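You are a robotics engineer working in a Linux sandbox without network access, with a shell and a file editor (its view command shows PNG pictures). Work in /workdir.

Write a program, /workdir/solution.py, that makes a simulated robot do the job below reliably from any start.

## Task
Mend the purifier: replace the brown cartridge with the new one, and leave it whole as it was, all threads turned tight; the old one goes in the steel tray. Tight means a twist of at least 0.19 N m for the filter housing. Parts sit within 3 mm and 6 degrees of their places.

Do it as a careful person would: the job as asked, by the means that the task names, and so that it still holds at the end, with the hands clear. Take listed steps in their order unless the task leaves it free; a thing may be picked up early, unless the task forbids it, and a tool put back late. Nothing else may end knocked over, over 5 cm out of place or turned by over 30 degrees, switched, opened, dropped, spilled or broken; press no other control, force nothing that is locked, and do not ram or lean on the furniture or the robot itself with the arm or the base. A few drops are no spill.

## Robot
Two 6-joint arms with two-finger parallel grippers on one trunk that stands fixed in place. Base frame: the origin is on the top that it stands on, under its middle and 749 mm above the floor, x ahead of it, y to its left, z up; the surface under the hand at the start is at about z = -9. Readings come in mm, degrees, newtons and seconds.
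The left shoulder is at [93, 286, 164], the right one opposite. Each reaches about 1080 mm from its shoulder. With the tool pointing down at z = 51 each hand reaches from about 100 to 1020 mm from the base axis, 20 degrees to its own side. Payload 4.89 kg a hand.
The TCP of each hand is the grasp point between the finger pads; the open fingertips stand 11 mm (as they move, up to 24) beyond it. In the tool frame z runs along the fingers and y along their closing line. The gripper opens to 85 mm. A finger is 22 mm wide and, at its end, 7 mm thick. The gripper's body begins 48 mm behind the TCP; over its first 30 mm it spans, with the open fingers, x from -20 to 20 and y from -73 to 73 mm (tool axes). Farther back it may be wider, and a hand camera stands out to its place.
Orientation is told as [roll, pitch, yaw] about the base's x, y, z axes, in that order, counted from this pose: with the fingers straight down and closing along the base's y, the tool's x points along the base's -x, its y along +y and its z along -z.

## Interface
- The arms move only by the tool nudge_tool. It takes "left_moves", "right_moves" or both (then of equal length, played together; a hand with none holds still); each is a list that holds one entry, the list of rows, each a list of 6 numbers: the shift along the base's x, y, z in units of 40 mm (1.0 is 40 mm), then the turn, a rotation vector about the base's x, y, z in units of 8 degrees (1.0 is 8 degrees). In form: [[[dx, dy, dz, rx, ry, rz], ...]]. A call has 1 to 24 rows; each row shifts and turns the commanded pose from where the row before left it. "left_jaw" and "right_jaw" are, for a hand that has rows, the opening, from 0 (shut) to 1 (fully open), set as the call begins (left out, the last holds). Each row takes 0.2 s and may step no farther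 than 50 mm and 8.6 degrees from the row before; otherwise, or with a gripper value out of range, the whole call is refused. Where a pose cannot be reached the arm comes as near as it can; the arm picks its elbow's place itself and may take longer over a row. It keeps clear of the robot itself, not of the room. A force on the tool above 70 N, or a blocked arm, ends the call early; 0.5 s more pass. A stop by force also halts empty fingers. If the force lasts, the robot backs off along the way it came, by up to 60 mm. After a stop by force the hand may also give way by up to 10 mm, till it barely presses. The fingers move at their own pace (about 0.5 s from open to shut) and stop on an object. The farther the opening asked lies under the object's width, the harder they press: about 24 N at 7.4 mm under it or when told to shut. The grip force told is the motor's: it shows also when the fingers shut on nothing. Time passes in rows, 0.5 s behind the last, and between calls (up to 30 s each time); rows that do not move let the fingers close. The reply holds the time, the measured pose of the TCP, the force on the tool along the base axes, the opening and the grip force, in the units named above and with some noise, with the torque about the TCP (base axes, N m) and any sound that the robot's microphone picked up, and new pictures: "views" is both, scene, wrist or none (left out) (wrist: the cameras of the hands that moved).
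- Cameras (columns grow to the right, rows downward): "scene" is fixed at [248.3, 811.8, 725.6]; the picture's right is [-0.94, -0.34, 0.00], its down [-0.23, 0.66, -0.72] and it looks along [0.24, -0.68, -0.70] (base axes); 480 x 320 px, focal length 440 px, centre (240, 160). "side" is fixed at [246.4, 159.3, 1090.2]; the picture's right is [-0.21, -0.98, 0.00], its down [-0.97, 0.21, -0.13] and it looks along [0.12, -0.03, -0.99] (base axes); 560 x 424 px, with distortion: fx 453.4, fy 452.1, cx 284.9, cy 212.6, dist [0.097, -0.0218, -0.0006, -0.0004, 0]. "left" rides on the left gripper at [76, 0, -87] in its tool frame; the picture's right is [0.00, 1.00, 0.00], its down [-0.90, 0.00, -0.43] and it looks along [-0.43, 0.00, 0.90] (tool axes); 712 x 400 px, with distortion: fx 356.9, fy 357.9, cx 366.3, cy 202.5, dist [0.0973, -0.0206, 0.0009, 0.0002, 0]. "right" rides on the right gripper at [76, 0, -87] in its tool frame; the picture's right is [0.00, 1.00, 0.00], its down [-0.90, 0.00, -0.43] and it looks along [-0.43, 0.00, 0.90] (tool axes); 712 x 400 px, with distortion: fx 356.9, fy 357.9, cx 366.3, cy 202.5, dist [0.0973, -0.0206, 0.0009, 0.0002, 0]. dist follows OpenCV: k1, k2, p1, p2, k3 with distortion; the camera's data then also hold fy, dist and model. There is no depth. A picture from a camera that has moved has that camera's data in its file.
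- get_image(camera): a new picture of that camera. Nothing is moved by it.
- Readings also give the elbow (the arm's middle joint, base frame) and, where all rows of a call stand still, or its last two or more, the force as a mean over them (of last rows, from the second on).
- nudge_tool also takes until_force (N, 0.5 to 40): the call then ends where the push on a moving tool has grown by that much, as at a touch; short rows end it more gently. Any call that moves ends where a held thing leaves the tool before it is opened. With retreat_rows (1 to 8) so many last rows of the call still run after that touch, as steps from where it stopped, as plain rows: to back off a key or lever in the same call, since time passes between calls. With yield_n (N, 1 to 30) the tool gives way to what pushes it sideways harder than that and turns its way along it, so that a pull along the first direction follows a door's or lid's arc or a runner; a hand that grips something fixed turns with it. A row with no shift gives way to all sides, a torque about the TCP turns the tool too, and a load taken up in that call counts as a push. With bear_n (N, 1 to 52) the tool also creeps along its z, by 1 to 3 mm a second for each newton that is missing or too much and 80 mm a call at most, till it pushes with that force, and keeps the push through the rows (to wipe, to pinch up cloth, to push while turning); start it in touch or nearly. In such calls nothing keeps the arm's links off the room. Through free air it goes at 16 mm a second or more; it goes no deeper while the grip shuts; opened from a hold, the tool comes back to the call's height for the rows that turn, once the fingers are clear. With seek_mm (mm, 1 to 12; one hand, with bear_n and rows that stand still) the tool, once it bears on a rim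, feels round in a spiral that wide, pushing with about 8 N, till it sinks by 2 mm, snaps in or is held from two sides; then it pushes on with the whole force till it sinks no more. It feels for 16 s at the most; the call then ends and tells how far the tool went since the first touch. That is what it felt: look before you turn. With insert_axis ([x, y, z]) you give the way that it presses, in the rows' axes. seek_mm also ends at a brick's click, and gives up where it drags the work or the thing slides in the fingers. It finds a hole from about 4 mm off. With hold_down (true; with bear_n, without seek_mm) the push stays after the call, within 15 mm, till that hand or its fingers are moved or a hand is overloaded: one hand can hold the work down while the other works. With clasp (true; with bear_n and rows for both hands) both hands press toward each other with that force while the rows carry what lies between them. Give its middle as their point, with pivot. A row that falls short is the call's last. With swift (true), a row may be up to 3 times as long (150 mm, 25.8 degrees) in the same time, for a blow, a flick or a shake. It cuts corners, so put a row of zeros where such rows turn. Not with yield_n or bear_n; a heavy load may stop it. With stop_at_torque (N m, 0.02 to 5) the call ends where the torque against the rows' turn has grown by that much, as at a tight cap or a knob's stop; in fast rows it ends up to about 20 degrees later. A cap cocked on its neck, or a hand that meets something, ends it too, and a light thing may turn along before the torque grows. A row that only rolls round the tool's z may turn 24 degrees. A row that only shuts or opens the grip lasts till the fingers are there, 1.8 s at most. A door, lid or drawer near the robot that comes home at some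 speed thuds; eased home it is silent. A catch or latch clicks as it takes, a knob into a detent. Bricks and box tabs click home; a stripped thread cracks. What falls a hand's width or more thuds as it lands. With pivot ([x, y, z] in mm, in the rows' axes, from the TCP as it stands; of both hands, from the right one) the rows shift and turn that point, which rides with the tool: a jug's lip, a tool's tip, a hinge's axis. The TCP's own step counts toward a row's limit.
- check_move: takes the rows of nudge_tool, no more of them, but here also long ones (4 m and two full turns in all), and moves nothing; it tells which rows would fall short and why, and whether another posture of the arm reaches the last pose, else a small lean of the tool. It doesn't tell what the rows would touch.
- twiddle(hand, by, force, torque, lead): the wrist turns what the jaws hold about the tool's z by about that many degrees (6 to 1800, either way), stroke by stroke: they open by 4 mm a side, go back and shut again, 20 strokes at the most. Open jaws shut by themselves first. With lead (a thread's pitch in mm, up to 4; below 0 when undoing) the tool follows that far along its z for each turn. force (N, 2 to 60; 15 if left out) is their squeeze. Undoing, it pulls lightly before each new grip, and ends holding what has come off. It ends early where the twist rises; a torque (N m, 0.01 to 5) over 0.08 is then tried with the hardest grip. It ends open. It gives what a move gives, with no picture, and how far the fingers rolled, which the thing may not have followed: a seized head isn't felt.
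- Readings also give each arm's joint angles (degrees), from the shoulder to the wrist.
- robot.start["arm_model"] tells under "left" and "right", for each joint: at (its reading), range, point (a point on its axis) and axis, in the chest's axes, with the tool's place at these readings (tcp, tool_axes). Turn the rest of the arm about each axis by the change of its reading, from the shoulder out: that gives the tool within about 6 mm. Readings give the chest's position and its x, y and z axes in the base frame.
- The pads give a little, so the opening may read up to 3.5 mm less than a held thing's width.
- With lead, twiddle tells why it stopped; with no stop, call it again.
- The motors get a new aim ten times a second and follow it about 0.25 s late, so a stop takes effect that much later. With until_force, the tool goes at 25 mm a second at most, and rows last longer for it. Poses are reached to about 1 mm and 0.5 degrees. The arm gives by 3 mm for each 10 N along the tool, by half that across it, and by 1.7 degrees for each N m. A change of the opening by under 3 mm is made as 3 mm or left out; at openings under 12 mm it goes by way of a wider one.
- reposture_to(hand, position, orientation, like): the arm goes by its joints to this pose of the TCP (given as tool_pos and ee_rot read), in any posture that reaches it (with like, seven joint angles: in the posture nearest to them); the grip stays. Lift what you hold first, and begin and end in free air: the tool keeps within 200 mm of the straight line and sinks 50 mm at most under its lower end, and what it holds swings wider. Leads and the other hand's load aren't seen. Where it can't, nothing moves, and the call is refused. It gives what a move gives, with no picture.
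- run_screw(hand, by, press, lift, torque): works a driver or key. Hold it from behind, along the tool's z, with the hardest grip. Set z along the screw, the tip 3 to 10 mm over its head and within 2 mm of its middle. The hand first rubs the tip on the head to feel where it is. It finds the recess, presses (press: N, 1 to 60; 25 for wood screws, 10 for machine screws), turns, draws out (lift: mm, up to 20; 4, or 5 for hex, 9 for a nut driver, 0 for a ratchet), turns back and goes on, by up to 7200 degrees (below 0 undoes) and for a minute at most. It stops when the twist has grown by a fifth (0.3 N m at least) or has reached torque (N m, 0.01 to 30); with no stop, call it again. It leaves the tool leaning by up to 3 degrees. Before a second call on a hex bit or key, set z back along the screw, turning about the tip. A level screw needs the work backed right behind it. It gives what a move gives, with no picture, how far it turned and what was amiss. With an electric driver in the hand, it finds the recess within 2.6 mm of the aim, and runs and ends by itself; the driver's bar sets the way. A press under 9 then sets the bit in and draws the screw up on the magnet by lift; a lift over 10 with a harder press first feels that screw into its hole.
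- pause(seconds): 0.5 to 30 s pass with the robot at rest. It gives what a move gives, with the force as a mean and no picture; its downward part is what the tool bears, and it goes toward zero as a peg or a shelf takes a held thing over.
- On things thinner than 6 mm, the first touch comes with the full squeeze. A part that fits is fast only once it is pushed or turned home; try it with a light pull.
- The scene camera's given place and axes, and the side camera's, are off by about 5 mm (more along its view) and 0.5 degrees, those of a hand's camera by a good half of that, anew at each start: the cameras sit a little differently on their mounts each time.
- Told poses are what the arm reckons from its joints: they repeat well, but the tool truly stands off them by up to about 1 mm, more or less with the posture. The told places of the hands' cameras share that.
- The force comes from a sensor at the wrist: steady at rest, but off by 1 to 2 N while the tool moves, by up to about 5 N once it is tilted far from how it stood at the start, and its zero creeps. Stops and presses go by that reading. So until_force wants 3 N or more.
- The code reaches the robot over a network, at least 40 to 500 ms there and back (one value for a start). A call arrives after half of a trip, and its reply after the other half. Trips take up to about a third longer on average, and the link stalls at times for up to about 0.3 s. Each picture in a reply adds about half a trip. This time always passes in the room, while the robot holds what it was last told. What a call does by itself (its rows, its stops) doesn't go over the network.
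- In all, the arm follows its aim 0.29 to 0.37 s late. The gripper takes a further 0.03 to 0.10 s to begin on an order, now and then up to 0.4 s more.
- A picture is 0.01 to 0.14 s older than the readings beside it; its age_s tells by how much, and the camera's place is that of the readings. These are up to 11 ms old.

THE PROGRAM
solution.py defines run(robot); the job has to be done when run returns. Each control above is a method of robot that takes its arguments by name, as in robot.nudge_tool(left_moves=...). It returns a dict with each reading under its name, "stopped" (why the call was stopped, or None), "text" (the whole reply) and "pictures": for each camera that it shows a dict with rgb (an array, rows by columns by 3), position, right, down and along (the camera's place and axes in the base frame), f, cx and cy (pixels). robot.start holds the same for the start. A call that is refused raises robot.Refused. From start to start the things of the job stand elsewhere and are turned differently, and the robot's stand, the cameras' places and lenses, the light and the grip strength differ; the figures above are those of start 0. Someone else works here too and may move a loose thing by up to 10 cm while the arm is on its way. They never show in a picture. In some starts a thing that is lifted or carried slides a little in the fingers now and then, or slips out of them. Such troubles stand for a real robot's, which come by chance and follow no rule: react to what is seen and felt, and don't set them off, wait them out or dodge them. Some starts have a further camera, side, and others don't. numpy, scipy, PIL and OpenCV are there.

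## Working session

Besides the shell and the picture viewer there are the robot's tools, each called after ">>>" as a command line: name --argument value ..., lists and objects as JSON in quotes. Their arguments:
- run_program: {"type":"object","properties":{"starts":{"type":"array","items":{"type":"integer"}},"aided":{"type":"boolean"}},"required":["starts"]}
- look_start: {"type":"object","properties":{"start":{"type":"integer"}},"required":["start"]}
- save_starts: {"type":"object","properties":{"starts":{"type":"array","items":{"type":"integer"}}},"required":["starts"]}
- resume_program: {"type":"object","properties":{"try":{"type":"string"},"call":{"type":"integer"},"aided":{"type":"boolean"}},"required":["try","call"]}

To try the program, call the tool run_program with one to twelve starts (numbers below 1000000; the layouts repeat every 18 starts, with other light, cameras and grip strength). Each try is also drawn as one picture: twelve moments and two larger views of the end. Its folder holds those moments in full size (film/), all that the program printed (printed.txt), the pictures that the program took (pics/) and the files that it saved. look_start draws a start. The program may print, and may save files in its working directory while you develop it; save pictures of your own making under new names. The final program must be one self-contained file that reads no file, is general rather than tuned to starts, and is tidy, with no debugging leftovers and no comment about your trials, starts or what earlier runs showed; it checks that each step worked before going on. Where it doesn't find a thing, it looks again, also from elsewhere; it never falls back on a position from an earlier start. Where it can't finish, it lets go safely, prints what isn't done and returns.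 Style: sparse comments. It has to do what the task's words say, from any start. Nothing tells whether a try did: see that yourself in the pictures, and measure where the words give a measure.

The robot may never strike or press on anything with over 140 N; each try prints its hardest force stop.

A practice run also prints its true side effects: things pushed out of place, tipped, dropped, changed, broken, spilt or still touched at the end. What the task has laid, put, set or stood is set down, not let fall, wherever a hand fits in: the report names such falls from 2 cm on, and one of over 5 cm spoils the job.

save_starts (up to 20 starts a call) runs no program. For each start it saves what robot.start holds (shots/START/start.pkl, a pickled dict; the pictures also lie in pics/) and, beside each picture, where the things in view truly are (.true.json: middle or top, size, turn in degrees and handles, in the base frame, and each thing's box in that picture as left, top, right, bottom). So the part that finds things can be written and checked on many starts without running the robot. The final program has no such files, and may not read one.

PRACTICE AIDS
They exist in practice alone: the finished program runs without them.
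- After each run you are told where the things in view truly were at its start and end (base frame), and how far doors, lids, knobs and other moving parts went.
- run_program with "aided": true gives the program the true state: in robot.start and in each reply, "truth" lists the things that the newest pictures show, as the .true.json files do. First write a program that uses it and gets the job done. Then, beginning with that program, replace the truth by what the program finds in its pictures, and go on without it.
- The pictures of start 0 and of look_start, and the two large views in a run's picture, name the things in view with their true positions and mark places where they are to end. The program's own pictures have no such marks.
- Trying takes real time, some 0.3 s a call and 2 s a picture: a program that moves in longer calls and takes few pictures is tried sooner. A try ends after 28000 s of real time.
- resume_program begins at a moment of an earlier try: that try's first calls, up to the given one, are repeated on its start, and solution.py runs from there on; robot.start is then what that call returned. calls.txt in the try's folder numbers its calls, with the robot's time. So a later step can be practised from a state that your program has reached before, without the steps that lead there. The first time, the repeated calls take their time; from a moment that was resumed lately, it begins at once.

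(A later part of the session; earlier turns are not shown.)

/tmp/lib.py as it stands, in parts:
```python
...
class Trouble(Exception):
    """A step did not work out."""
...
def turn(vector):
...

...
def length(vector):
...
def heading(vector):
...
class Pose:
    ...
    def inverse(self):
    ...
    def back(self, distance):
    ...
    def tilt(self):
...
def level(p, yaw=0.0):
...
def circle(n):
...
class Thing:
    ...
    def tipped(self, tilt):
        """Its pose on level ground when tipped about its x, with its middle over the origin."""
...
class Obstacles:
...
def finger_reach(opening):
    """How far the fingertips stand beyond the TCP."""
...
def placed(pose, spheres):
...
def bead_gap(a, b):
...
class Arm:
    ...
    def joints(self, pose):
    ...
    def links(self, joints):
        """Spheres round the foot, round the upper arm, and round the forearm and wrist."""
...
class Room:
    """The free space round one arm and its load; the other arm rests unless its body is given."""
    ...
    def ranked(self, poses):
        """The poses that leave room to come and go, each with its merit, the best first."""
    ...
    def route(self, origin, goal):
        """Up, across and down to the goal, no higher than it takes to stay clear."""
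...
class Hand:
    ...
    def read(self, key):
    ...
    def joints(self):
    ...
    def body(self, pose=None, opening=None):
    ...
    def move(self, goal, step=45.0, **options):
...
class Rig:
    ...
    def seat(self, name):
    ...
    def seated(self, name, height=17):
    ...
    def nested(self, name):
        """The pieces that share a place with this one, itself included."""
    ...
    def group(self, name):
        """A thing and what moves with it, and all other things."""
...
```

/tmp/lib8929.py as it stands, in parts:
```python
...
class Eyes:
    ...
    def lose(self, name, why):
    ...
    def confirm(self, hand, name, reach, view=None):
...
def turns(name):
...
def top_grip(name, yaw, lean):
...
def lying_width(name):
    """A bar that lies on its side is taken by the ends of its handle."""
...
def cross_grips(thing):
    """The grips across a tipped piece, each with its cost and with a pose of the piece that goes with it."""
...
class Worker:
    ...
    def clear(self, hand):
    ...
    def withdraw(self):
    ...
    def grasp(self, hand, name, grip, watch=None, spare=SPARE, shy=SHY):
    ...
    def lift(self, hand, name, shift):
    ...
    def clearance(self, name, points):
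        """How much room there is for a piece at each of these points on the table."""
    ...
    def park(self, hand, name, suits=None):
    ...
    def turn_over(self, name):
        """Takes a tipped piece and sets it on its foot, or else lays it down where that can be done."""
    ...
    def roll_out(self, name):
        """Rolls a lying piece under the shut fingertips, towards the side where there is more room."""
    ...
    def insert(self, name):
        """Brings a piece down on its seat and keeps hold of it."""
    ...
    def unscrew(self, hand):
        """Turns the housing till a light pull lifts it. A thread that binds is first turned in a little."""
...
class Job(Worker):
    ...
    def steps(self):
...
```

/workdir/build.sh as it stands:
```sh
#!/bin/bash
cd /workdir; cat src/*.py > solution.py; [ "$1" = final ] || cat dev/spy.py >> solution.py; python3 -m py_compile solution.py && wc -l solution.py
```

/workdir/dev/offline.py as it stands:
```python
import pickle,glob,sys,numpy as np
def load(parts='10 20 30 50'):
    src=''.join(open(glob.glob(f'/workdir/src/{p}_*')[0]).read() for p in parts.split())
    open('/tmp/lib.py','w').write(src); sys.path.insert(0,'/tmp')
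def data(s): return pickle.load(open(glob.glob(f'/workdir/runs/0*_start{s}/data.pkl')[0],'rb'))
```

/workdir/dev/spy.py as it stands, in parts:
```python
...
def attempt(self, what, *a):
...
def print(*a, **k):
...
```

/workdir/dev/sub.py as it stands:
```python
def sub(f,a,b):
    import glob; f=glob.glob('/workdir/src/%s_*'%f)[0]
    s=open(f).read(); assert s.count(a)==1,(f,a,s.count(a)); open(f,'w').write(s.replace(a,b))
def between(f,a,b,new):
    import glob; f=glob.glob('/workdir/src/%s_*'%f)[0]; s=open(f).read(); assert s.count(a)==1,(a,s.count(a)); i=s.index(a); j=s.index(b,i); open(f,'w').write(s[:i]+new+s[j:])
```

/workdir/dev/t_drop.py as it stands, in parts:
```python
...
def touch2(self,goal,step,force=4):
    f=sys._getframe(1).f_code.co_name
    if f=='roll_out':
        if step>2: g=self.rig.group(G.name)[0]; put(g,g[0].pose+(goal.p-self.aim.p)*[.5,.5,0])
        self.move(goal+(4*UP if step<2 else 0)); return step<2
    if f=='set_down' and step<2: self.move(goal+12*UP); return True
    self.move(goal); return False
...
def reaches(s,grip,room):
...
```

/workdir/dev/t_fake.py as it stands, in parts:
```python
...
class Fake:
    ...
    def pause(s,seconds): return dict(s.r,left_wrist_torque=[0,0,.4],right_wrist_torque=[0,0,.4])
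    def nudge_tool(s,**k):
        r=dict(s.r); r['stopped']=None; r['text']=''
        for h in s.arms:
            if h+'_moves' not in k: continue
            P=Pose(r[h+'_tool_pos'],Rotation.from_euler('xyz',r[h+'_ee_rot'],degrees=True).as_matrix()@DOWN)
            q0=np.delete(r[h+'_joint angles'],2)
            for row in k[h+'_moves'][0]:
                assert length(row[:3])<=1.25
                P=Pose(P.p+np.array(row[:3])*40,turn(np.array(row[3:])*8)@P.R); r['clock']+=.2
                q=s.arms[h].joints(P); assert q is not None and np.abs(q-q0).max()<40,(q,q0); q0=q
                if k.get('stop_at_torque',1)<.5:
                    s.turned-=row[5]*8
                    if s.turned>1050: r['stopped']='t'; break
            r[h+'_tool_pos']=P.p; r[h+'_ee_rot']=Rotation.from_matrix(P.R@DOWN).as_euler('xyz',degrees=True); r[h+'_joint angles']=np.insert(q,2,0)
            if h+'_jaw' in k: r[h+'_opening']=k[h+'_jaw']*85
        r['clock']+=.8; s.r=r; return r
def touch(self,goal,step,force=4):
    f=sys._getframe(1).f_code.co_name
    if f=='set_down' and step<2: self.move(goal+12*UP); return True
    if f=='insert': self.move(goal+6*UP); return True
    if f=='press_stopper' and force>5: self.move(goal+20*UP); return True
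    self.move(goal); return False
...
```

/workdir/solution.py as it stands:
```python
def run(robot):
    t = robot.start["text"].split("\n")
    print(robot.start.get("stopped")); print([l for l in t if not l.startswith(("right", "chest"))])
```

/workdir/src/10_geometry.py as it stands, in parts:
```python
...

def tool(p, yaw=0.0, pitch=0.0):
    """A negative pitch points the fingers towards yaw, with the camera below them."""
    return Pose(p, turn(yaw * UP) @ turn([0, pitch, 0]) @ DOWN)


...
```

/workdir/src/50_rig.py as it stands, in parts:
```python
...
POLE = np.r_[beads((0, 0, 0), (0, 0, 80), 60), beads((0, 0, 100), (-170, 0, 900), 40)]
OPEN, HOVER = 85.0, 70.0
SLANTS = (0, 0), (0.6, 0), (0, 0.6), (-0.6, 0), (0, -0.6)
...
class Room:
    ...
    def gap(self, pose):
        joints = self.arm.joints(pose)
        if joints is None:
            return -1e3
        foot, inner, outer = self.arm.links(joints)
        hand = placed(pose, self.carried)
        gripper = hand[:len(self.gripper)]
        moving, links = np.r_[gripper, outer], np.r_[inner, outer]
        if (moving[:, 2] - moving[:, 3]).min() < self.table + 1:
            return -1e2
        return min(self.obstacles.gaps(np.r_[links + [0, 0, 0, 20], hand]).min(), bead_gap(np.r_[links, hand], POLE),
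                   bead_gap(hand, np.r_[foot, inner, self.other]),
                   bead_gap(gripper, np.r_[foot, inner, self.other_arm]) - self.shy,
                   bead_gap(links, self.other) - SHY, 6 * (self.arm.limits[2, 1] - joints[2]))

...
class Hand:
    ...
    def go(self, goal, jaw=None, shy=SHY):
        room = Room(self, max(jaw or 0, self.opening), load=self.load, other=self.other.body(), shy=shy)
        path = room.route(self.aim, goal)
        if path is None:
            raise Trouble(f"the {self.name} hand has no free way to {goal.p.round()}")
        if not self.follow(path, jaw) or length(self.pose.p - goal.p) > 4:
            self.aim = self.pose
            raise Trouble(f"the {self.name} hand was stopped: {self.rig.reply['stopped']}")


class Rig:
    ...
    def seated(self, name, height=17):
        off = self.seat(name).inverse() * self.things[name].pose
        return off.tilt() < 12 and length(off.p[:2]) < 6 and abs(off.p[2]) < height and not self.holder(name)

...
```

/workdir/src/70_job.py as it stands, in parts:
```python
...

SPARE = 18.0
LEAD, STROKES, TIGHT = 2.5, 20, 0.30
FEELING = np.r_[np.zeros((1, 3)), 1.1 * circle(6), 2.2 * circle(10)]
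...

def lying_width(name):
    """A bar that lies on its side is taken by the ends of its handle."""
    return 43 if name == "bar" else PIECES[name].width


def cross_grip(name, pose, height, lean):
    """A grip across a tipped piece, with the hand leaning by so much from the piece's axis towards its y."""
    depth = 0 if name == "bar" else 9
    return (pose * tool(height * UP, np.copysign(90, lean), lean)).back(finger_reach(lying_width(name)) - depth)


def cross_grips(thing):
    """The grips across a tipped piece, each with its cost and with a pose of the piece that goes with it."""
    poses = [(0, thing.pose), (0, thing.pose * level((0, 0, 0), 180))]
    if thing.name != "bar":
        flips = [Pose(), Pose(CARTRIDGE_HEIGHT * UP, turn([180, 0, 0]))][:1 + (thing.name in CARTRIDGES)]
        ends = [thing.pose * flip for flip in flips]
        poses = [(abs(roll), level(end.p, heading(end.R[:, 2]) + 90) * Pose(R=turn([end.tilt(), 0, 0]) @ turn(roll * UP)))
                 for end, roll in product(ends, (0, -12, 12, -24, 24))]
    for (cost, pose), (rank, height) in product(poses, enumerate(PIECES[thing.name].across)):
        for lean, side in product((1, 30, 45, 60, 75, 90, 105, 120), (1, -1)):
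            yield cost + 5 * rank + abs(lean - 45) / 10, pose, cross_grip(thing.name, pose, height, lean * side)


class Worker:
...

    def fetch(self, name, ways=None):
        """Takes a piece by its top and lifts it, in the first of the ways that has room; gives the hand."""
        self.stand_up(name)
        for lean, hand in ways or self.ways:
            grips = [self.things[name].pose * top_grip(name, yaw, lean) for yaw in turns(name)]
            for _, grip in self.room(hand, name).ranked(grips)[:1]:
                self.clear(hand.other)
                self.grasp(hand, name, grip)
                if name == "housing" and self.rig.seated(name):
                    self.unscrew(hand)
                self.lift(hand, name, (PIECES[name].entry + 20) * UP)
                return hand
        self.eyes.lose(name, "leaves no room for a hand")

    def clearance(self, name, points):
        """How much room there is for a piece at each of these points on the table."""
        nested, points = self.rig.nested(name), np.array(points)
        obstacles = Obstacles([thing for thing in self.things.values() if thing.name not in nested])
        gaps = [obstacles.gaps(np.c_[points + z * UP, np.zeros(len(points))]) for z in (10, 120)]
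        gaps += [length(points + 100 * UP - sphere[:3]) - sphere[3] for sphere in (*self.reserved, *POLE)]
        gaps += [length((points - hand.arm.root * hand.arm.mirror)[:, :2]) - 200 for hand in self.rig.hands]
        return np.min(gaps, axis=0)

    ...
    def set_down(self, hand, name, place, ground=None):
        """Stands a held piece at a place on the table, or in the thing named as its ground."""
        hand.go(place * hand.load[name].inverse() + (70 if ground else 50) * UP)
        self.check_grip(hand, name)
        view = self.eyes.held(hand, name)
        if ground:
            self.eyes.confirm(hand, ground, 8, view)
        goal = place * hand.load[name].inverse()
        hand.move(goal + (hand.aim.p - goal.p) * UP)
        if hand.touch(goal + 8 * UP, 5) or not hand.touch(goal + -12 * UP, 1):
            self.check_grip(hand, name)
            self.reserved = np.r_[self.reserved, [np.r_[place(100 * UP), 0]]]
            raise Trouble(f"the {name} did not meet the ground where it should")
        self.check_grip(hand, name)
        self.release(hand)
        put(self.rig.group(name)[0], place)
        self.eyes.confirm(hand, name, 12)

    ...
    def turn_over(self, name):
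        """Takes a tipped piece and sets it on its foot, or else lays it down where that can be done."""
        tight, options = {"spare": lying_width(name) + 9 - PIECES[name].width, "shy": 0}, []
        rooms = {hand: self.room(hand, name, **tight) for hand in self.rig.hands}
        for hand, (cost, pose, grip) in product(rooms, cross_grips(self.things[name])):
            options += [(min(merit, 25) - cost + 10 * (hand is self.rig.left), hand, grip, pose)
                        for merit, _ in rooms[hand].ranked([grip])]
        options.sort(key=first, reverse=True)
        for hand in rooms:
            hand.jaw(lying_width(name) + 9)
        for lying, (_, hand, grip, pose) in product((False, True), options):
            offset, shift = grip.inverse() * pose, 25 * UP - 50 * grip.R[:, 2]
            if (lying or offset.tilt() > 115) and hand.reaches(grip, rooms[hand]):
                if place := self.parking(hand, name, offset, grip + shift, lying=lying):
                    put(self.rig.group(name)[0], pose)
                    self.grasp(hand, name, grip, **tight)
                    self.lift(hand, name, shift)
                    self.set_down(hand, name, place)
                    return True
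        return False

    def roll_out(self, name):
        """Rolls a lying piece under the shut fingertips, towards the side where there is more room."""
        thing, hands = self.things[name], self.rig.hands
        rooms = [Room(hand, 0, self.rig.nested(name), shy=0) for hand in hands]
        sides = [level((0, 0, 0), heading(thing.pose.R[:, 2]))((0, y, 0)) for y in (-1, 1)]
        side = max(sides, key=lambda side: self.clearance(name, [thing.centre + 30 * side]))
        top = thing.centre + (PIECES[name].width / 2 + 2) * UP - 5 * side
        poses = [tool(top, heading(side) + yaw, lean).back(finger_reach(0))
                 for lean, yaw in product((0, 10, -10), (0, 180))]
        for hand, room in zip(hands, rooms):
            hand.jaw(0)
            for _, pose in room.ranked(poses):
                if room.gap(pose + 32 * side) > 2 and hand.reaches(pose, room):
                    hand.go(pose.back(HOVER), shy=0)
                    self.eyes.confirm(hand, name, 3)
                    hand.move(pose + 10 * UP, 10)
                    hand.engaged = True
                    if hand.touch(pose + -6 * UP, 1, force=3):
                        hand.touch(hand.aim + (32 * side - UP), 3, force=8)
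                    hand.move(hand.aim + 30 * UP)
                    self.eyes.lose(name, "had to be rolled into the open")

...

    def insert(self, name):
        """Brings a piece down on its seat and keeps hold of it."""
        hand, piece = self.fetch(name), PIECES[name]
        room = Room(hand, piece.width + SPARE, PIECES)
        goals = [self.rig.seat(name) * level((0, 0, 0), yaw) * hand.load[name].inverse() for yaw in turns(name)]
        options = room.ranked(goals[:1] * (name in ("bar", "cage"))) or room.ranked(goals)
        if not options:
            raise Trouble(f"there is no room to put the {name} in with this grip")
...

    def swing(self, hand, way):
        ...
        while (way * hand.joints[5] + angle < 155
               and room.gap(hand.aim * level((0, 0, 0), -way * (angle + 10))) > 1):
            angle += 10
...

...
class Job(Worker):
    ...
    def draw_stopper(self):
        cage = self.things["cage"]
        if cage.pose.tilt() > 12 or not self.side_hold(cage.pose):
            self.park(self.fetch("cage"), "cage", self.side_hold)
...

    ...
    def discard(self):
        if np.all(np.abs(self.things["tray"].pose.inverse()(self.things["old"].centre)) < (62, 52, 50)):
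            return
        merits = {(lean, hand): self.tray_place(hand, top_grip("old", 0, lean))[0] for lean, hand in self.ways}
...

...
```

```bash
cd /workdir/dev && rm -rf /tmp/src_033 && cp -r ../src /tmp/src_033 && python3 - <<'E'
from sub import *
sub(70,'''    """The grips across a tipped piece, each with its cost and with a pose of the piece that goes with it."""''','''    """The grips across a piece, each with its cost and with a pose of the piece that goes with it."""''')
sub(70,'''    """A grip across a tipped piece, with the hand leaning''','''    """A grip across a piece, with the hand leaning''')
sub(70,'''def lying_width(name):
    """A bar that lies on its side is taken by the ends of its handle."""''','''def lying_width(name):
    """In a cross grip, the bar is taken by the ends of its handle."""''')
sub(70,'''        poses = [(abs(roll), level(end.p, heading(end.R[:, 2]) + 90) * Pose(R=turn([end.tilt(), 0, 0]) @ turn(roll * UP)))
                 for end, roll in product(ends, (0, -12, 12, -24, 24))]
''','''        ends = [level(end.p, heading(end.R[:, 2]) + 90) * Pose(R=turn([end.tilt(), 0, 0])) for end in ends]
        poses = [(abs(roll), end * spun(roll)) for end, roll in product(ends, (0, -12, 12, -24, 24))]
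        if thing.pose.tilt() < UPRIGHT:
            poses = [(0, thing.pose * spun(roll)) for roll in range(0, 180, 20)]
''')
between(70,'    def fetch(self, name, ways=None):','    def clearance(', '''    def take(self, name, ways=None):
        """Takes a standing piece by its top and lifts it, in the first of the ways that has room; gives the hand."""
        for lean, hand in (ways or self.ways) if self.things[name].pose.tilt() < UPRIGHT else ():
            grips = [self.things[name].pose * top_grip(name, yaw, lean) for yaw in turns(name)]
            for _, grip in self.room(hand, name).ranked(grips)[:1]:
                self.clear(hand.other)
                self.grasp(hand, name, grip)
                if name == "housing" and self.rig.seated(name):
                    self.unscrew(hand)
                self.lift(hand, name, (PIECES[name].entry + 20) * UP)
                return hand
        return None

    def fetch(self, name, ways=None):
        for _ in range(MOVES):
            if hand := self.take(name, ways):
                return hand
            self.free(name)
        raise Trouble(f"the {name} leaves no room for a hand")

''')
between(70,'    def roll_out(self, name):','    def insert(self, name):','''    def drag_out(self, name):
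        """Drags or rolls a low piece under the shut fingertips, towards where there is more room."""
        thing = self.things[name]
        points = thing.pose(np.vstack([part.corners for part in thing.parts]))
        top = points[points[:, 2] > points[:, 2].max() - 1].mean(axis=0)
        side = max(circle(16), key=lambda side: self.clearance(name, thing.pose(thing.corners) + DRAG * side).min())
        poses = [tool(top + 3 * UP - 5 * side, heading(side) + yaw, lean).back(finger_reach(0))
                 for lean, yaw in product((0, 10, -10, 25, -25), (0, 180))]
        for hand in self.rig.hands:
            hand.jaw(0)
            room = Room(hand, 0, self.rig.nested(name), shy=0)
            for _, pose in room.ranked(poses[:6]) + room.ranked(poses[6:]):
                if room.gap(pose + DRAG * side) > 2 and hand.reaches(pose, room):
                    hand.go(pose.back(HOVER), shy=0)
                    self.eyes.confirm(hand, name, 3)
                    hand.move(pose + 10 * UP, 10)
                    hand.engaged = True
                    if hand.touch(pose + -8 * UP, 1, force=3):
                        hand.move(hand.aim + -1.5 * UP)
                        hand.touch(hand.aim + DRAG * side, 3, force=10)
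                    hand.move(hand.aim + 30 * UP)
                    self.eyes.lose(name, "had to be dragged into the open")

    def binned(self, name):
        return np.all(np.abs(self.things["tray"].pose.inverse()(self.things[name].centre)) < (62, 52, 50))

    def make_room(self, name):
        """Takes the nearest loose piece away from this one; false if there is none to take."""
        obstacle, centre = Obstacles([self.things[name]]), self.things[name].centre
        gaps = {n: obstacle.gaps(placed(self.things[n].pose, self.things[n].beads)).min() for n in PIECES
                if self.rig.nested(n)[0] == n != name and not self.rig.seated(n) and not self.binned(n)}
        for other in sorted((n for n in gaps if gaps[n] < 60), key=gaps.get):
            if hand := self.take(other):
                self.park(hand, other, lambda place: length(place.p - centre) > 170)
            if hand or self.turn_over(other):
                return True
        return False

    def free(self, name):
        """One move towards having a tipped or hemmed-in piece stand in the open."""
        self.withdraw()
        loose = not self.rig.seated(name)
        if not (loose and self.turn_over(name) or self.make_room(name)):
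            if loose and (name == "bar" or abs(self.things[name].pose.tilt() - 90) < 30):
                self.drag_out(name)
            self.eyes.lose(name, "is where no hand can take it")

    def stand_up(self, name):
        for _ in range(MOVES):
            if self.things[name].pose.tilt() > UPRIGHT:
                self.free(name)

''')
sub(70,'''        if np.all(np.abs(self.things["tray"].pose.inverse()(self.things["old"].centre)) < (62, 52, 50)):
''','''        if self.binned("old"):
''')
sub(70,'SPARE = 18.0\n','SPARE, DRAG, MOVES = 18.0, 34.0, 4\n')
sub(70,'''        """Takes a tipped piece and sets it on its foot, or else lays it down where that can be done."""''','''        """Takes a piece across and sets it on its foot, or else lays it down where that can be done."""''')
sub(70,'if hand.touch(goal + 8 * UP, 5) or not hand.touch(goal + -12 * UP, 1):','if hand.touch(goal + 18 * UP, 5) or not hand.touch(goal + -15 * UP, 1.5):')
sub(70,'if cage.pose.tilt() > 12 or','if cage.pose.tilt() > UPRIGHT or')
sub(70,'thing.pose * level((0, 0, 0), 180)','thing.pose * spun(180)')
sub(70,'self.rig.seat(name) * level((0, 0, 0), yaw)','self.rig.seat(name) * spun(yaw)')
sub(70,'hand.aim * level((0, 0, 0), -way * (angle + 10))','hand.aim * spun(-way * (angle + 10))')
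sub(10,'''def tool(p,''','''def spun(angle):
    return level((0, 0, 0), angle)


def tool(p,''')
sub(50,'return off.tilt() < 12 and','return off.tilt() < UPRIGHT and')
sub(50,'OPEN, HOVER = 85.0, 70.0','OPEN, HOVER, UPRIGHT = 85.0, 70.0, 12.0')
sub(50,'''        room = Room(self, max(jaw or 0, self.opening), load=self.load, other=self.other.body(), shy=shy)
        path = room.route(self.aim, goal)
        if path is None:
''','''        if jaw is not None and jaw < self.opening - 3:
            self.jaw(jaw)
        room = Room(self, max(jaw or 0, self.opening), load=self.load, other=self.other.body(), shy=shy)
        path = room.route(self.aim, goal)
        if path is None:
            self.failed.append(goal)
''')
import glob
f=glob.glob('/workdir/src/70_*')[0]; s=open(f).read().replace('lying_width','cross_width'); open(f,'w').write(s)
E
grep -n "level((0, 0, 0)" ../src/*.py; sed -i "s/f=='set_down' and step<2: self.move(goal+12\*UP)/f=='set_down' and step<2: self.move(goal+15*UP)/" t_fake.py t_drop.py; cat t_mc.py | head -30
```

```text
../src/10_geometry.py:72:    return level((0, 0, 0), angle)
import sys
src=open('t_fake.py').read(); exec(src[:src.index('for st in map')])
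import functools
@functools.cache
def base(st):
    d,th,vs=vis.scene(st); top=table_top(vs[:4],list(th.values()),th['purifier'].pose.p[2])[0]
    for v in vs[:4]: v.rgb=v.rgb*0+np.float32([150,110,60]); v.tensor=v.tensor*0
    return d,th,vs[:4],top
def make(seed):
    r=np.random.default_rng(seed); f=Fake.__new__(Fake)
    d,th,f.vs,f.top=base(18+seed%18); f.start=dict(d['start']); f.r=dict(f.start); f.arms={h:Arm(h,f.start) for h in('left','right')}; f.turned=0
    while 1:
        f.th=T={n:Thing(n,t.pose) for n,t in th.items()}; c=r.normal(0,(20,30,0))
        for g,s,a in ((['purifier','housing','bar','old'],12,12),(['leaflet'],15,5),(['tray'],15,15),(['stand','new'] if T['new'].pose.tilt()<20 else ['stand'],15,15))+(((['new'],25,60),) if T['new'].pose.tilt()>20 else ()):
            m=Pose(T[g[0]].centre); put([T[n] for n in g],m*level(c+r.normal(0,(s,s,0)),r.normal(0,a))*m.inverse()*T[g[0]].pose)
        N=['purifier','leaflet','tray','stand']+['new']*int(T['new'].pose.tilt()>20)
        gap=min(Obstacles([T[a]]).gaps(np.c_[T[b].pose(np.vstack([p.corners for p in T[b].parts])),np.zeros(192*len(T[b].parts))]).min() for a in N for b in N if a!=b)
        if gap>25 and T['purifier'].centre[0]>240 and min(length((T[n].centre-(60,420,0))[:2]) for n in('new','stand'))>160: return f
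sv=Eyes.survey
def survey2(s,shift):
    sv(s,shift); ok={tuple(p[:2]) for p in s.rig.robot.top}; s.bare=s.bare[[all((p[0]+a,p[1]+b) in ok for a,b in((20,0),(-20,0),(0,20),(0,-20))) for p in s.bare]]
Eyes.survey=survey2
if __name__=='__main__':
  for seed in range(*map(int,sys.argv[1:])):
    t=time.time(); f=make(seed); o=io.StringIO()
    try:
        with contextlib.redirect_stdout(o): run(f)
    except AssertionError as e: o.write('Trying ASSERT %s'%str(e)[:100])
    L=[l for l in o.getvalue().split('\n') if l.startswith('Trying')]; P=f.th['purifier'].pose
    print(seed,'ok' if 'is replaced' in o.getvalue() else 'FAIL','%d,%d/%d'%(*P.p[:2],heading(P.R[:,0])),round(time.time()-t),*list(dict.fromkeys(L))[:2],flush=True)
```

```bash
cd /workdir/dev && python3 - <<'E'
from sub import *
sub(70,'not hand.touch(goal + -15 * UP, 1.5)','not hand.touch(goal + -15 * UP, 1)')
E
cat > t_drop.py <<'E'
"random drops, then the rest of the job"
import sys
src=open('t_fake.py').read(); exec(src[:src.index('for st in map')])
import functools; vis.scene=functools.cache(vis.scene)
t0=Hand.touch
def touch2(self,goal,step,force=4):
    F=sys._getframe(1); f=F.f_code.co_name
    if f=='drag_out':
        if step>2: g=self.rig.group(F.f_locals['name'])[0]; put(g,g[0].pose+(goal.p-self.aim.p)*[.6,.6,0])
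        self.move(goal+(5*UP if step<2 else 0)); return step<2
    if f=='set_down' and step<2: self.move(goal+15*UP); return True
    if f=='insert': self.move(goal+6*UP); return True
    if f=='press_stopper' and force>5: self.move(goal+20*UP); return True
    self.move(goal); return False
Hand.touch=touch2
Worker.close=lambda s,h,n: h.jaw(PIECES[n].width if h.opening<PIECES[n].width+20 else cross_width(n))
def reaches(s,grip,room):
    if room.route(s.aim,grip.back(HOVER)) is None: return False
    r=copy(room); r.shy=15; return r.gap(grip)>0
Hand.reaches=reaches
for seed in range(*map(int,sys.argv[1:])):
    r=np.random.default_rng(seed); f=Fake(18+seed%18); j=Job(f); o=io.StringIO()
    name,k=[('new',1),('bar',2),('housing',3),('cage',5),('old',6),('new',7),('cage',8),('housing',10),('bar',11)][r.integers(9)]
    with contextlib.redirect_stdout(io.StringIO()):
        for s in j.steps()[:k]: j.attempt(*s)
        a=j.things[name].centre
        if k<7: j.attempt(*j.steps()[k]); b=j.things[name].centre
        else: a,b=j.rig.seat(name).p,a
    if length(a-b)<1: b=j.rig.seat('new').p
    g,oth=j.rig.group(name); th=g[0]; O=Obstacles(oth); pts=np.vstack([np.r_[p.rim[::8]+z] for p in th.parts for z in p.heights[::3]]); pts=np.c_[pts,np.zeros(len(pts))]
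    feet=np.array([[93,286,20,76],[93,-286,20,76],[0,0,20,60]]); pur=j.things['purifier']
    def free(P): w=placed(P,pts); return O.gaps(w).min()>0.3 and bead_gap(w,feet)>0
    lying=int(r.uniform()<(.35 if name=='bar' else .85))
    while 1:
        p=a+(b-a)*r.uniform()**2+r.normal(0,45,3); on=np.all(np.abs(pur.pose.inverse()(p)-(75,0,0))[:2]<(125,50))
        P=level([*p[:2],j.rig.table+30*on],r.uniform(0,360))*th.tipped(TILTS[name][lying])
        if free(P): break
    d=P.R[:,0]*r.choice([-1,1])
    for _ in range(int(r.exponential(40))*(name!='bar')*lying*(not on)):
        if not free(P+d): break
        P=P+d
    for h in j.rig.hands: h.go(h.rest,OPEN)
    put(g,P); t=time.time(); j.eyes.survey=lambda sh: j.eyes.lost.clear(); j.eyes.lost=set(); c=th.centre
    near=min(oth,key=lambda t:Obstacles([t]).gaps(placed(P,pts)).min()); ng=round(Obstacles([near]).gaps(placed(P,pts)).min())
    LIB=sys.modules[n]; LIB.ATTEMPTS=4
    with contextlib.redirect_stdout(o): ok=all(j.attempt(*s) for s in j.steps()[k:])
    s=o.getvalue(); L=list(dict.fromkeys(l[10:] for l in s.split('\n') if l.startswith('Trying') and 'dragged' not in l))
    print(seed,name,k,'ok' if ok else 'FAIL','lying' if lying else 'up','on' if on else '','parks',s.count('PARK'),'drags',s.count('dragged'),'%ds'%(time.time()-t),c[:2].round(),near.name,ng,*L[:2],flush=True)
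E
(timeout 560 python3 t_drop.py 0 200 2 > /tmp/d0.txt 2>&1 &) ; timeout 560 python3 t_drop.py 1 200 2 > /tmp/d1.txt 2>&1; sleep 3; cat /tmp/d0.txt /tmp/d1.txt | wc -l; cat /tmp/d0.txt /tmp/d1.txt | grep -v "drags 0 .*[0-9]$" | cut -c1-220
```

```text
166
4 cage 8 ok lying  parks 1 drags 1 1s [283. 135.] purifier 2
6 old 6 ok lying on parks 4 drags 0 5s [323.  41.] purifier 2 put the brown cartridge in the tray: the left hand has no free way to [ 208. -238.  143.]
20 bar 11 FAIL up on parks 0 drags 0 0s [267. 155.] purifier 3 put the locking bar back: the bar is where no hand can take it
48 bar 2 FAIL up on parks 3 drags 0 5s [301. 136.] purifier 1 put the locking bar back: the bar is where no hand can take it
68 old 6 ok lying  parks 2 drags 1 6s [340. -29.] purifier 9
80 bar 11 ok lying  parks 2 drags 1 1s [418. 108.] purifier 7
86 bar 11 FAIL lying on parks 0 drags 0 0s [314.  96.] purifier 4 put the locking bar back: the bar is where no hand can take it
114 bar 2 FAIL lying on parks 3 drags 0 3s [309.  46.] purifier 4 put the locking bar back: the bar is where no hand can take it
130 cage 8 ok lying  parks 2 drags 1 2s [406.  16.] purifier 1
136 bar 11 FAIL lying on parks 0 drags 0 0s [323. 140.] housing 3 put the locking bar back: the bar is where no hand can take it
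156 bar 11 ok lying on parks 2 drags 2 1s [225. 126.] purifier 0
160 new 1 FAIL lying  parks 0 drags 0 0s [319. 549.] stand 49 stand the new cartridge up: the new is where no hand can take it
166 bar 11 FAIL lying on parks 0 drags 0 0s [337.  40.] purifier 4 put the locking bar back: the bar is where no hand can take it
11 bar 2 ok up on parks 3 drags 1 4s [189.  16.] purifier 2
13 bar 11 FAIL up on parks 0 drags 0 0s [215.  22.] purifier 2 put the locking bar back: the bar is where no hand can take it
39 bar 11 FAIL up on parks 0 drags 0 0s [317. 204.] purifier 3 put the locking bar back: the bar is where no hand can take it
71 bar 11 FAIL up on parks 0 drags 0 0s [266. 241.] purifier 3 put the locking bar back: the bar is where no hand can take it
75 new 7 ok lying  parks 2 drags 1 2s [362. 168.] purifier 9
93 bar 11 FAIL up on parks 0 drags 0 0s [279. 226.] purifier 3 put the locking bar back: the bar is where no hand can take it
97 bar 2 FAIL up on parks 3 drags 0 4s [239.  79.] purifier 3 put the locking bar back: the bar is where no hand can take it
99 bar 11 FAIL up on parks 0 drags 0 0s [249. 118.] purifier 3 put the locking bar back: the bar is where no hand can take it
107 new 1 FAIL lying  parks 0 drags 0 2s [109. 544.] stand 136 stand the new cartridge up: the new is where no hand can take it
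143 bar 11 FAIL up on parks 0 drags 0 0s [211. 235.] purifier 3 put the locking bar back: the bar is where no hand can take it
153 cage 8 ok lying on parks 1 drags 1 1s [255. 200.] purifier 1
161 bar 11 ok up on parks 1 drags 1 0s [296. 259.] purifier 2
```

```bash
cd /workdir/dev && cat > t_why.py <<'E'
import sys
s=open('t_drop.py').read(); s=s.replace("for seed in range(*map(int,sys.argv[1:])):","for seed in map(int,sys.argv[1:]):")
s+='''
    th=j.things[name]; print('  local',pur.pose.inverse()(th.centre).round(), 'yaw',round(heading((pur.pose.inverse()*th.pose).R[:,0])))
    for hand in j.rig.hands:
        room=j.room(hand,name,spare=cross_width(name)+9-PIECES[name].width,shy=0); res=[]
        for cost,pose,grip in cross_grips(th):
            q=hand.arm.joints(grip)
            if q is None: continue
            foot,inner,outer=hand.arm.links(q); H=placed(grip,room.gripper); og=room.obstacles.gaps(H)
            res.append((round(room.gap(grip),1),'lean %d'%(180-grip.tilt()),'obst %.0f (bead %d)'%(og.min(),og.argmin()),'links %.0f'%room.obstacles.gaps(np.r_[inner,outer]).min(),'self %.0f'%bead_gap(H,np.r_[foot,inner]),'pole %.0f'%bead_gap(np.r_[inner,outer,H],POLE),len(room.ranked([grip])), bool(room.ranked([grip]) and hand.reaches(grip,room))))
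        for x in sorted(res,reverse=True)[:3]: print('  ',hand.name,*x)
'''
exec(s)
E
python3 t_why.py 20 13 39 86 160 107 | cut -c1-200
```

```text
20 bar 11 FAIL up on parks 0 drags 0 0s [267. 155.] purifier 3 put the locking bar back: the bar is where no hand can take it
  local [40. 20. 45.] yaw 91
   left -10.3 lean 0 obst -10 (bead 14) links 119 self 210 pole 174 0 False
   left -10.3 lean 0 obst -10 (bead 14) links 119 self 148 pole 174 0 False
   left -11.0 lean 0 obst -11 (bead 14) links 115 self 210 pole 174 0 False
   right -10.3 lean 0 obst -10 (bead 14) links 89 self 397 pole 123 0 False
   right -10.3 lean 0 obst -10 (bead 14) links 89 self 397 pole 123 0 False
   right -11.0 lean 0 obst -11 (bead 14) links 85 self 397 pole 122 0 False
13 bar 11 FAIL up on parks 0 drags 0 0s [215.  22.] purifier 2 put the locking bar back: the bar is where no hand can take it
  local [ 47. -35.  45.] yaw 70
   left -14.4 lean 0 obst -14 (bead 4) links 138 self 283 pole 131 0 False
   left -14.4 lean 0 obst -14 (bead 4) links 134 self 283 pole 131 0 False
   left -14.4 lean 0 obst -14 (bead 11) links 138 self 283 pole 77 0 False
   right -14.4 lean 0 obst -14 (bead 4) links 92 self 332 pole 121 0 False
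   right -14.4 lean 0 obst -14 (bead 4) links 88 self 332 pole 120 0 False
   right -14.4 lean 0 obst -14 (bead 11) links 92 self 289 pole 77 0 False
39 bar 11 FAIL up on parks 0 drags 0 0s [317. 204.] purifier 3 put the locking bar back: the bar is where no hand can take it
  local [51. 35. 45.] yaw 90
   left -4.7 lean 1 obst -5 (bead 5) links 120 self 184 pole 161 0 False
   left -4.7 lean 1 obst -5 (bead 12) links 120 self 184 pole 161 0 False
   left -6.5 lean 1 obst -7 (bead 5) links 117 self 184 pole 161 0 False
   right -4.7 lean 1 obst -5 (bead 5) links 92 self 405 pole 107 0 False
   right -4.7 lean 1 obst -5 (bead 12) links 92 self 405 pole 107 0 False
   right -6.5 lean 1 obst -7 (bead 5) links 88 self 405 pole 106 0 False
86 bar 11 FAIL lying on parks 0 drags 0 0s [314.  96.] purifier 4 put the locking bar back: the bar is where no hand can take it
  local [ 50. -21.  42.] yaw 88
   left -15.0 lean 10 obst -15 (bead 5) links 112 self 256 pole 172 0 False
   left -15.0 lean 10 obst -15 (bead 12) links 112 self 256 pole 172 0 False
   left -18.7 lean 10 obst -19 (bead 5) links 113 self 256 pole 171 0 False
   right -15.0 lean 10 obst -15 (bead 12) links 99 self 362 pole 139 0 False
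   right -18.7 lean 10 obst -19 (bead 12) links 101 self 364 pole 139 0 False
   right -21.7 lean 3 obst -22 (bead 12) links 67 self 361 pole 148 0 False
160 new 1 FAIL lying  parks 0 drags 0 0s [319. 549.] stand 49 stand the new cartridge up: the new is where no hand can take it
  local [-175.  250.   19.] yaw 154
   left 0.1 lean 12 obst 37 (bead 7) links 20 self 83 pole 225 0 False
   left 0.1 lean 12 obst 37 (bead 1) links 20 self 109 pole 225 0 False
   left -0.7 lean 19 obst 64 (bead 3) links 19 self 136 pole 265 0 False
   right -66.0 lean 32 obst 21 (bead 3) links -4 self 403 pole -37 0 False
   right -66.0 lean 32 obst 21 (bead 10) links -4 self 403 pole -37 0 False
   right -80.7 lean 46 obst 21 (bead 3) links -34 self 396 pole -54 0 False
107 new 1 FAIL lying  parks 0 drags 0 2s [109. 544.] stand 136 stand the new cartridge up: the new is where no hand can take it
  local [-282.  -95.   19.] yaw -179
   left 4.8 lean 32 obst 83 (bead 6) links 25 self 35 pole 236 0 False
   left 4.8 lean 32 obst 119 (bead 11) links 25 self 35 pole 236 0 False
   left -5.2 lean 32 obst 81 (bead 6) links 15 self 50 pole 258 0 False
   right -84.8 lean 19 obst 141 (bead 10) links 65 self 405 pole -85 0 False
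   right -84.8 lean 19 obst 140 (bead 6) links 65 self 405 pole -85 0 False
   right -89.2 lean 19 obst 164 (bead 8) links 76 self 405 pole -89 0 False
```

```bash
cd /workdir/dev && cat > t_map.py <<'E'
"where round its start can a lying new cartridge be stood up"
import sys
s=open('t_drop.py').read(); exec(s[:s.index('for seed in')])
for st in range(*map(int,sys.argv[1:])):
    f=Fake(st); r=np.random.default_rng(st); bad=[]; N=0; p0=f.th['new'].pose.p+f.th['new'].pose.R[:,2]*41; ly=int(f.th['new'].pose.R[2,2]<.5)
    for i in range(10):
        f=Fake(st); j=Job(f)
        with contextlib.redirect_stdout(io.StringIO()): j.attempt(*j.steps()[0])
        g,oth=j.rig.group('new'); th=g[0]; O=Obstacles(oth)
        for _ in range(100):
            p=p0+r.uniform(30,100)*spun(r.uniform(0,360))((1,0,0)); P=level([*p[:2],j.rig.table],r.uniform(0,360))*th.tipped(90*ly)
            if O.gaps(placed(P,th.beads)).min()>10 and length(p[:2]-(93,286))>130: break
        put(g,P); j.eyes.survey=lambda sh: j.eyes.lost.clear(); j.eyes.lost=set(); sys.modules[n].ATTEMPTS=4
        with contextlib.redirect_stdout(io.StringIO()): ok=j.attempt('x',j.fetch,'new')
        if not ok: bad.append((*p[:2].round().astype(int).tolist(),round(Obstacles([j.things['leaflet']]).gaps(placed(P,th.beads)).min())))
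    print(st,'lying' if ly else 'up',p0[:2].round(),'leaflet',j.things['leaflet'].centre[:2].round(),bad,flush=True)
E
(python3 t_map.py 18 36 2 > /tmp/d0.txt 2>&1 &) ; python3 t_map.py 19 36 2 > /tmp/d1.txt 2>&1; sleep 20; cat /tmp/d0.txt /tmp/d1.txt
```

```text
18 up [382. 400.] leaflet [611.  54.] []
20 up [371. 389.] leaflet [596.  50.] []
22 lying [268. 454.] leaflet [578. -53.] []
24 lying [198. 248.] leaflet [ 505. -137.] []
26 lying [534. 291.] leaflet [582. -15.] []
19 lying [298. 413.] leaflet [518.  10.] []
21 lying [358. 367.] leaflet [594. 189.] []
23 up [358. 315.] leaflet [566.  38.] []
Traceback (most recent call last):
  File "/workdir/dev/t_map.py", line 14, in <module>
    with contextlib.redirect_stdout(io.StringIO()): ok=j.attempt('x',j.fetch,'new')
                                                       ~~~~~~~~~^^^^^^^^^^^^^^^^^^^
  File "/tmp/lib9098.py", line 1480, in attempt
    step(*arguments)
    ~~~~^^^^^^^^^^^^
  File "/tmp/lib9098.py", line 1103, in fetch
    self.free(name)
    ~~~~~~~~~^^^^^^
  File "/tmp/lib9098.py", line 1235, in free
    self.drag_out(name)
    ~~~~~~~~~~~~~^^^^^^
  File "/tmp/lib9098.py", line 1208, in drag_out
    if hand.touch(pose + -8 * UP, 1, force=3):
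       ~~~~~~~~~~^^^^^^^^^^^^^^^^^^^^^^^^^^^^
  File "<string>", line 10, in touch2
  File "/tmp/lib9098.py", line 744, in move
    return self.follow(line(self.aim, goal, step), **options)
           ~~~~~~~~~~~^^^^^^^^^^^^^^^^^^^^^^^^^^^^^^^^^^^^^^^
  File "/tmp/lib9098.py", line 730, in follow
    self.rig.reply = self.rig.robot.nudge_tool(**self.rows(stretch), **options)
                     ~~~~~~~~~~~~~~~~~~~~~~~~~^^^^^^^^^^^^^^^^^^^^^^^^^^^^^^^^^
  File "<string>", line 21, in nudge_tool
AssertionError: (None, array([-69.32, -41.33, 156.31,  94.21, 104.23, 147.05]))
```

```bash
cd /workdir/dev && sed -i 's/^    def nudge_tool(s,\*\*k):$/    def nudge_tool(s,**k):\n        for a in s.arms.values(): a.limits[2,1]=161/' t_fake.py && python3 t_map.py 25 36 2 > /tmp/d1.txt 2>&1; cat /tmp/d0.txt /tmp/d1.txt | tail -n +6
```

```text
Still running in the background as job /tmp/bash_jobs.1000/0810549a8c66 (pid 9117).
```

```bash
cat /tmp/d0.txt /tmp/d1.txt | tail -n +6; ps aux | grep t_map | head
```

```text
28 up [354. 390.] leaflet [616. 187.] []
30 up [381. 368.] leaflet [612.  70.] []
32 lying [468. 353.] leaflet [576.  21.] []
34 up [356. 434.] leaflet [561.  86.] []
25 lying [201. 482.] leaflet [516. 208.] [(129, 440, 193)]
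27 lying [259. 297.] leaflet [565. 179.] []
29 lying [381. 482.] leaflet [538.  46.] []
31 up [383. 255.] leaflet [ 550. -129.] []
33 up [403. 270.] leaflet [573. -49.] []
35 lying [215. 534.] leaflet [611.  78.] [(164, 548, 376), (294, 589, 315), (154, 610, 415), (181, 556, 374), (210, 623, 392), (236, 629, 381), (264, 596, 346)]
agent     9244  0.0  0.0   4320  2648 ?        S    08:30   0:00 grep t_map
```

```bash
cd /workdir/dev && grep -n "obstacles.gaps" /tmp/src_030/50_rig.py; cd .. && grep -h "^start\|new cartridge" /dev/null; ls runs | tail -30 | tr '\n' ' '; sed -n '/STEP stand/,/STEP take the l/p' runs/033_start521/log.txt | cut -c1-200
```

```text
33:        return min(self.obstacles.gaps(whole).min(), bead_gap(whole, POLE),
030_start521 031_start205 031_start43 031_start504 031_start506 031_start509 031_start510 031_start512 031_start514 031_start515 031_start516 031_start518 031_start521 032_start515 033_start205 033_start43 033_start504 033_start506 033_start509 033_start510 033_start512 033_start514 033_start516 033_start518 033_start521 034_start514 035_start514 036_start514 037_start514 038_start514   68.8 STEP stand the new cartridge up
 108.9  confirm v9 l new 0.77 [-0.6 -1.  -0.1] err [ 0.2 -0.6  1.5] 
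 115.7  confirm v10 l new 0.82 [-0.1 -0.1 -0.2] err [ 0.2 -0.5  1.3] 
 119.1   close new 36.8 32.6 [0.1 1.4 1.2] 
 133.4  held v11 new 0.77 [50.   0.  68.8] [-39.8  -0.2] open 36.8 err [ 0.8 -0.6  1.4] 0.8s
 141.7   touch set_down [ 0.2 -0.9 13. ] [-0.2 -0.5  1. ] True
 146.4  confirm v12 l new 0.75 [ 0.1 -1.  -0.2] err [-0.9  0.   0.1] 
 146.4  set_down l new [140.  150.   -2.2] tilt 0 
 146.4 STEP take the locking bar off
```

View /workdir/runs/033_start521/film.png

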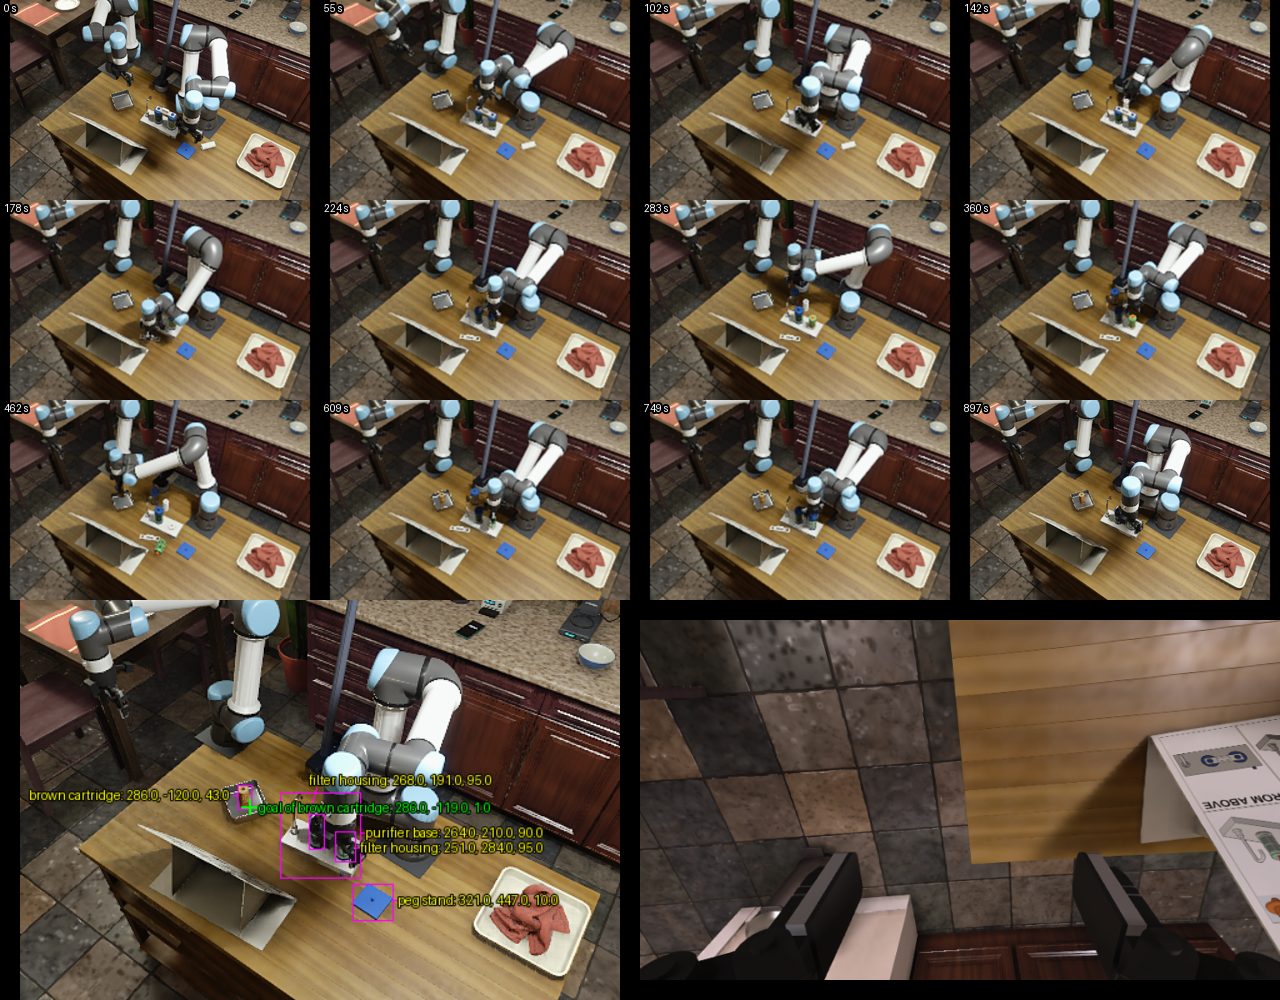

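```bash
cd /workdir/dev && python3 - <<'E'
from sub import *
sub(50,'''        return min(self.obstacles.gaps(np.r_[links + [0, 0, 0, 20], hand]).min(), bead_gap(np.r_[links, hand], POLE),
''','''        padded = np.r_[inner + [0, 0, 0, 2], outer + [0, 0, 0, 18], hand]
        return min(self.obstacles.gaps(padded).min(), bead_gap(np.r_[links, hand], POLE),
''')
E
(python3 t_why.py 160 107 | cut -c1-200 > /tmp/d0.txt &) ; python3 t_map.py 35 36; cat /tmp/d0.txt
```

```text
35 lying [215. 534.] leaflet [611.  78.] [(164, 548, 376), (154, 610, 415), (181, 556, 374), (210, 623, 392)]
160 new 1 ok lying  parks 5 drags 0 4s [319. 549.] stand 49
  local [ 0.  0. 85.] yaw -150
   left 56.4 lean 1 obst 56 (bead 3) links 122 self 59 pole 159 1 True
   left 45.8 lean 1 obst 46 (bead 1) links 122 self 51 pole 159 1 True
   left 44.3 lean 1 obst 44 (bead 3) links 123 self 78 pole 159 1 True
   right 32.2 lean 1 obst 32 (bead 3) links 146 self 405 pole 88 1 True
   right 30.1 lean 1 obst 38 (bead 6) links 146 self 405 pole 89 1 True
   right 28.7 lean 1 obst 29 (bead 4) links 125 self 406 pole 84 1 True
107 new 1 FAIL lying  parks 0 drags 0 19s [109. 544.] stand 136 stand the new cartridge up: the new is where no hand can take it
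  local [-282.  -95.   19.] yaw -179
   left 14.1 lean 32 obst 83 (bead 6) links 25 self 35 pole 236 1 False
   left 14.1 lean 32 obst 119 (bead 11) links 25 self 35 pole 236 1 False
   left 12.8 lean 32 obst 81 (bead 6) links 15 self 50 pole 258 1 False
   right -84.8 lean 19 obst 141 (bead 10) links 65 self 405 pole -85 0 False
   right -84.8 lean 19 obst 140 (bead 6) links 65 self 405 pole -85 0 False
   right -89.2 lean 19 obst 164 (bead 8) links 76 self 405 pole -89 0 False
```

```bash
cd /workdir && grep " 482.6 s" runs/033_start516/calls.txt; grep " 934.2 s" runs/033_start43/calls.txt; sed -n '/STEP put the locking/,$p' runs/033_start205/log.txt | cut -c1-160 | head -12; ./build.sh && (cd dev && python3 resume.py 033_start43 65 11)
```

```text
197 482.6 s nudge_tool
342 934.2 s nudge_tool
 639.6 STEP put the locking bar back
 644.8  confirm v50 l bar 0.93 [0.2 0.2 0.1] err [-0.3 -0.   0.3] 
 650.2  confirm v51 l bar 0.74 [-0.5  0.1  0.1] err [-0.8  0.   0.4] 
 652.3   close bar 13.9 29.0 [ 0.3 -0.4  0.5] 
 656.4 DROP ('bar back', 'bar', 13) [156.2 -27.  260.9]
 657.5   TEXT heard: thud
 658.6 PRINT Trying to put the locking bar back: the left hand was stopped: dropped
 676.2  search bar 0.87 [189.  -32.4  -5.9] tilt 0 err [-0.  -0.4  0.1]  52s
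 676.2 PRINT Trying to put the locking bar back: the bar leaves no room for a hand
 733.6  search bar 0.89 [189.1 -32.4  -5.9] tilt 0 err [ 0.1 -0.4  0.1]  101s
 733.6 PRINT Trying to put the locking bar back: the bar leaves no room for a hand
 790.5  search bar 0.88 [189.1 -32.5  -5.9] tilt 0 err [ 0.1 -0.5  0.1]  99s
1563 solution.py
```

>>> resume_program --try "033_start43" --call 342 --aided true

```text
start 43: the program ran to its end; ended at 1014 s after 37 calls; force stops 0; side effects: none; picture: runs/039_start43/film.png
truly, at the start (base frame, mm): purifier base middle [251.0, 51.0, 84.0], turned -69.0 degrees; new cartridge middle [176.0, 473.0, 10.0], turned 28.0 degrees; carbon block middle [258.0, 33.0, 77.0], turned -69.0 degrees; guard cage middle [224.0, 121.0, 81.0], turned -69.0 degrees; guard cage middle [258.0, 33.0, 81.0], turned -69.0 degrees; locking bar middle [241.0, 77.0, 155.0], turned -69.0 degrees; filter housing middle [224.0, 121.0, 90.0], turned -69.0 degrees; filter housing middle [258.0, 33.0, 90.0], turned -69.0 degrees; brown cartridge middle [224.0, 121.0, 77.0], turned -69.0 degrees; scrap top [256.0, -213.0, -4.0], turned -42.0 degrees; purifier leaflet middle [492.0, 202.0, 124.0], turned -76.0 degrees
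truly, at the end (base frame, mm): purifier base middle [251.0, 52.0, 84.0], turned -69.0 degrees; new cartridge middle [225.0, 122.0, 77.0], turned 130.0 degrees; carbon block middle [258.0, 33.0, 77.0], turned -69.0 degrees; guard cage middle [225.0, 122.0, 81.0], turned -70.0 degrees; guard cage middle [258.0, 33.0, 81.0], turned -69.0 degrees; locking bar middle [242.0, 78.0, 155.0], turned -69.0 degrees; filter housing middle [224.0, 122.0, 90.0], turned 143.0 degrees; filter housing middle [258.0, 33.0, 90.0], turned -69.0 degrees; brown cartridge middle [271.0, -199.0, 37.0], turned -151.0 degrees; scrap top [256.0, -213.0, -4.0], turned -42.0 degrees; purifier leaflet middle [492.0, 202.0, 124.0], turned -76.0 degrees
```

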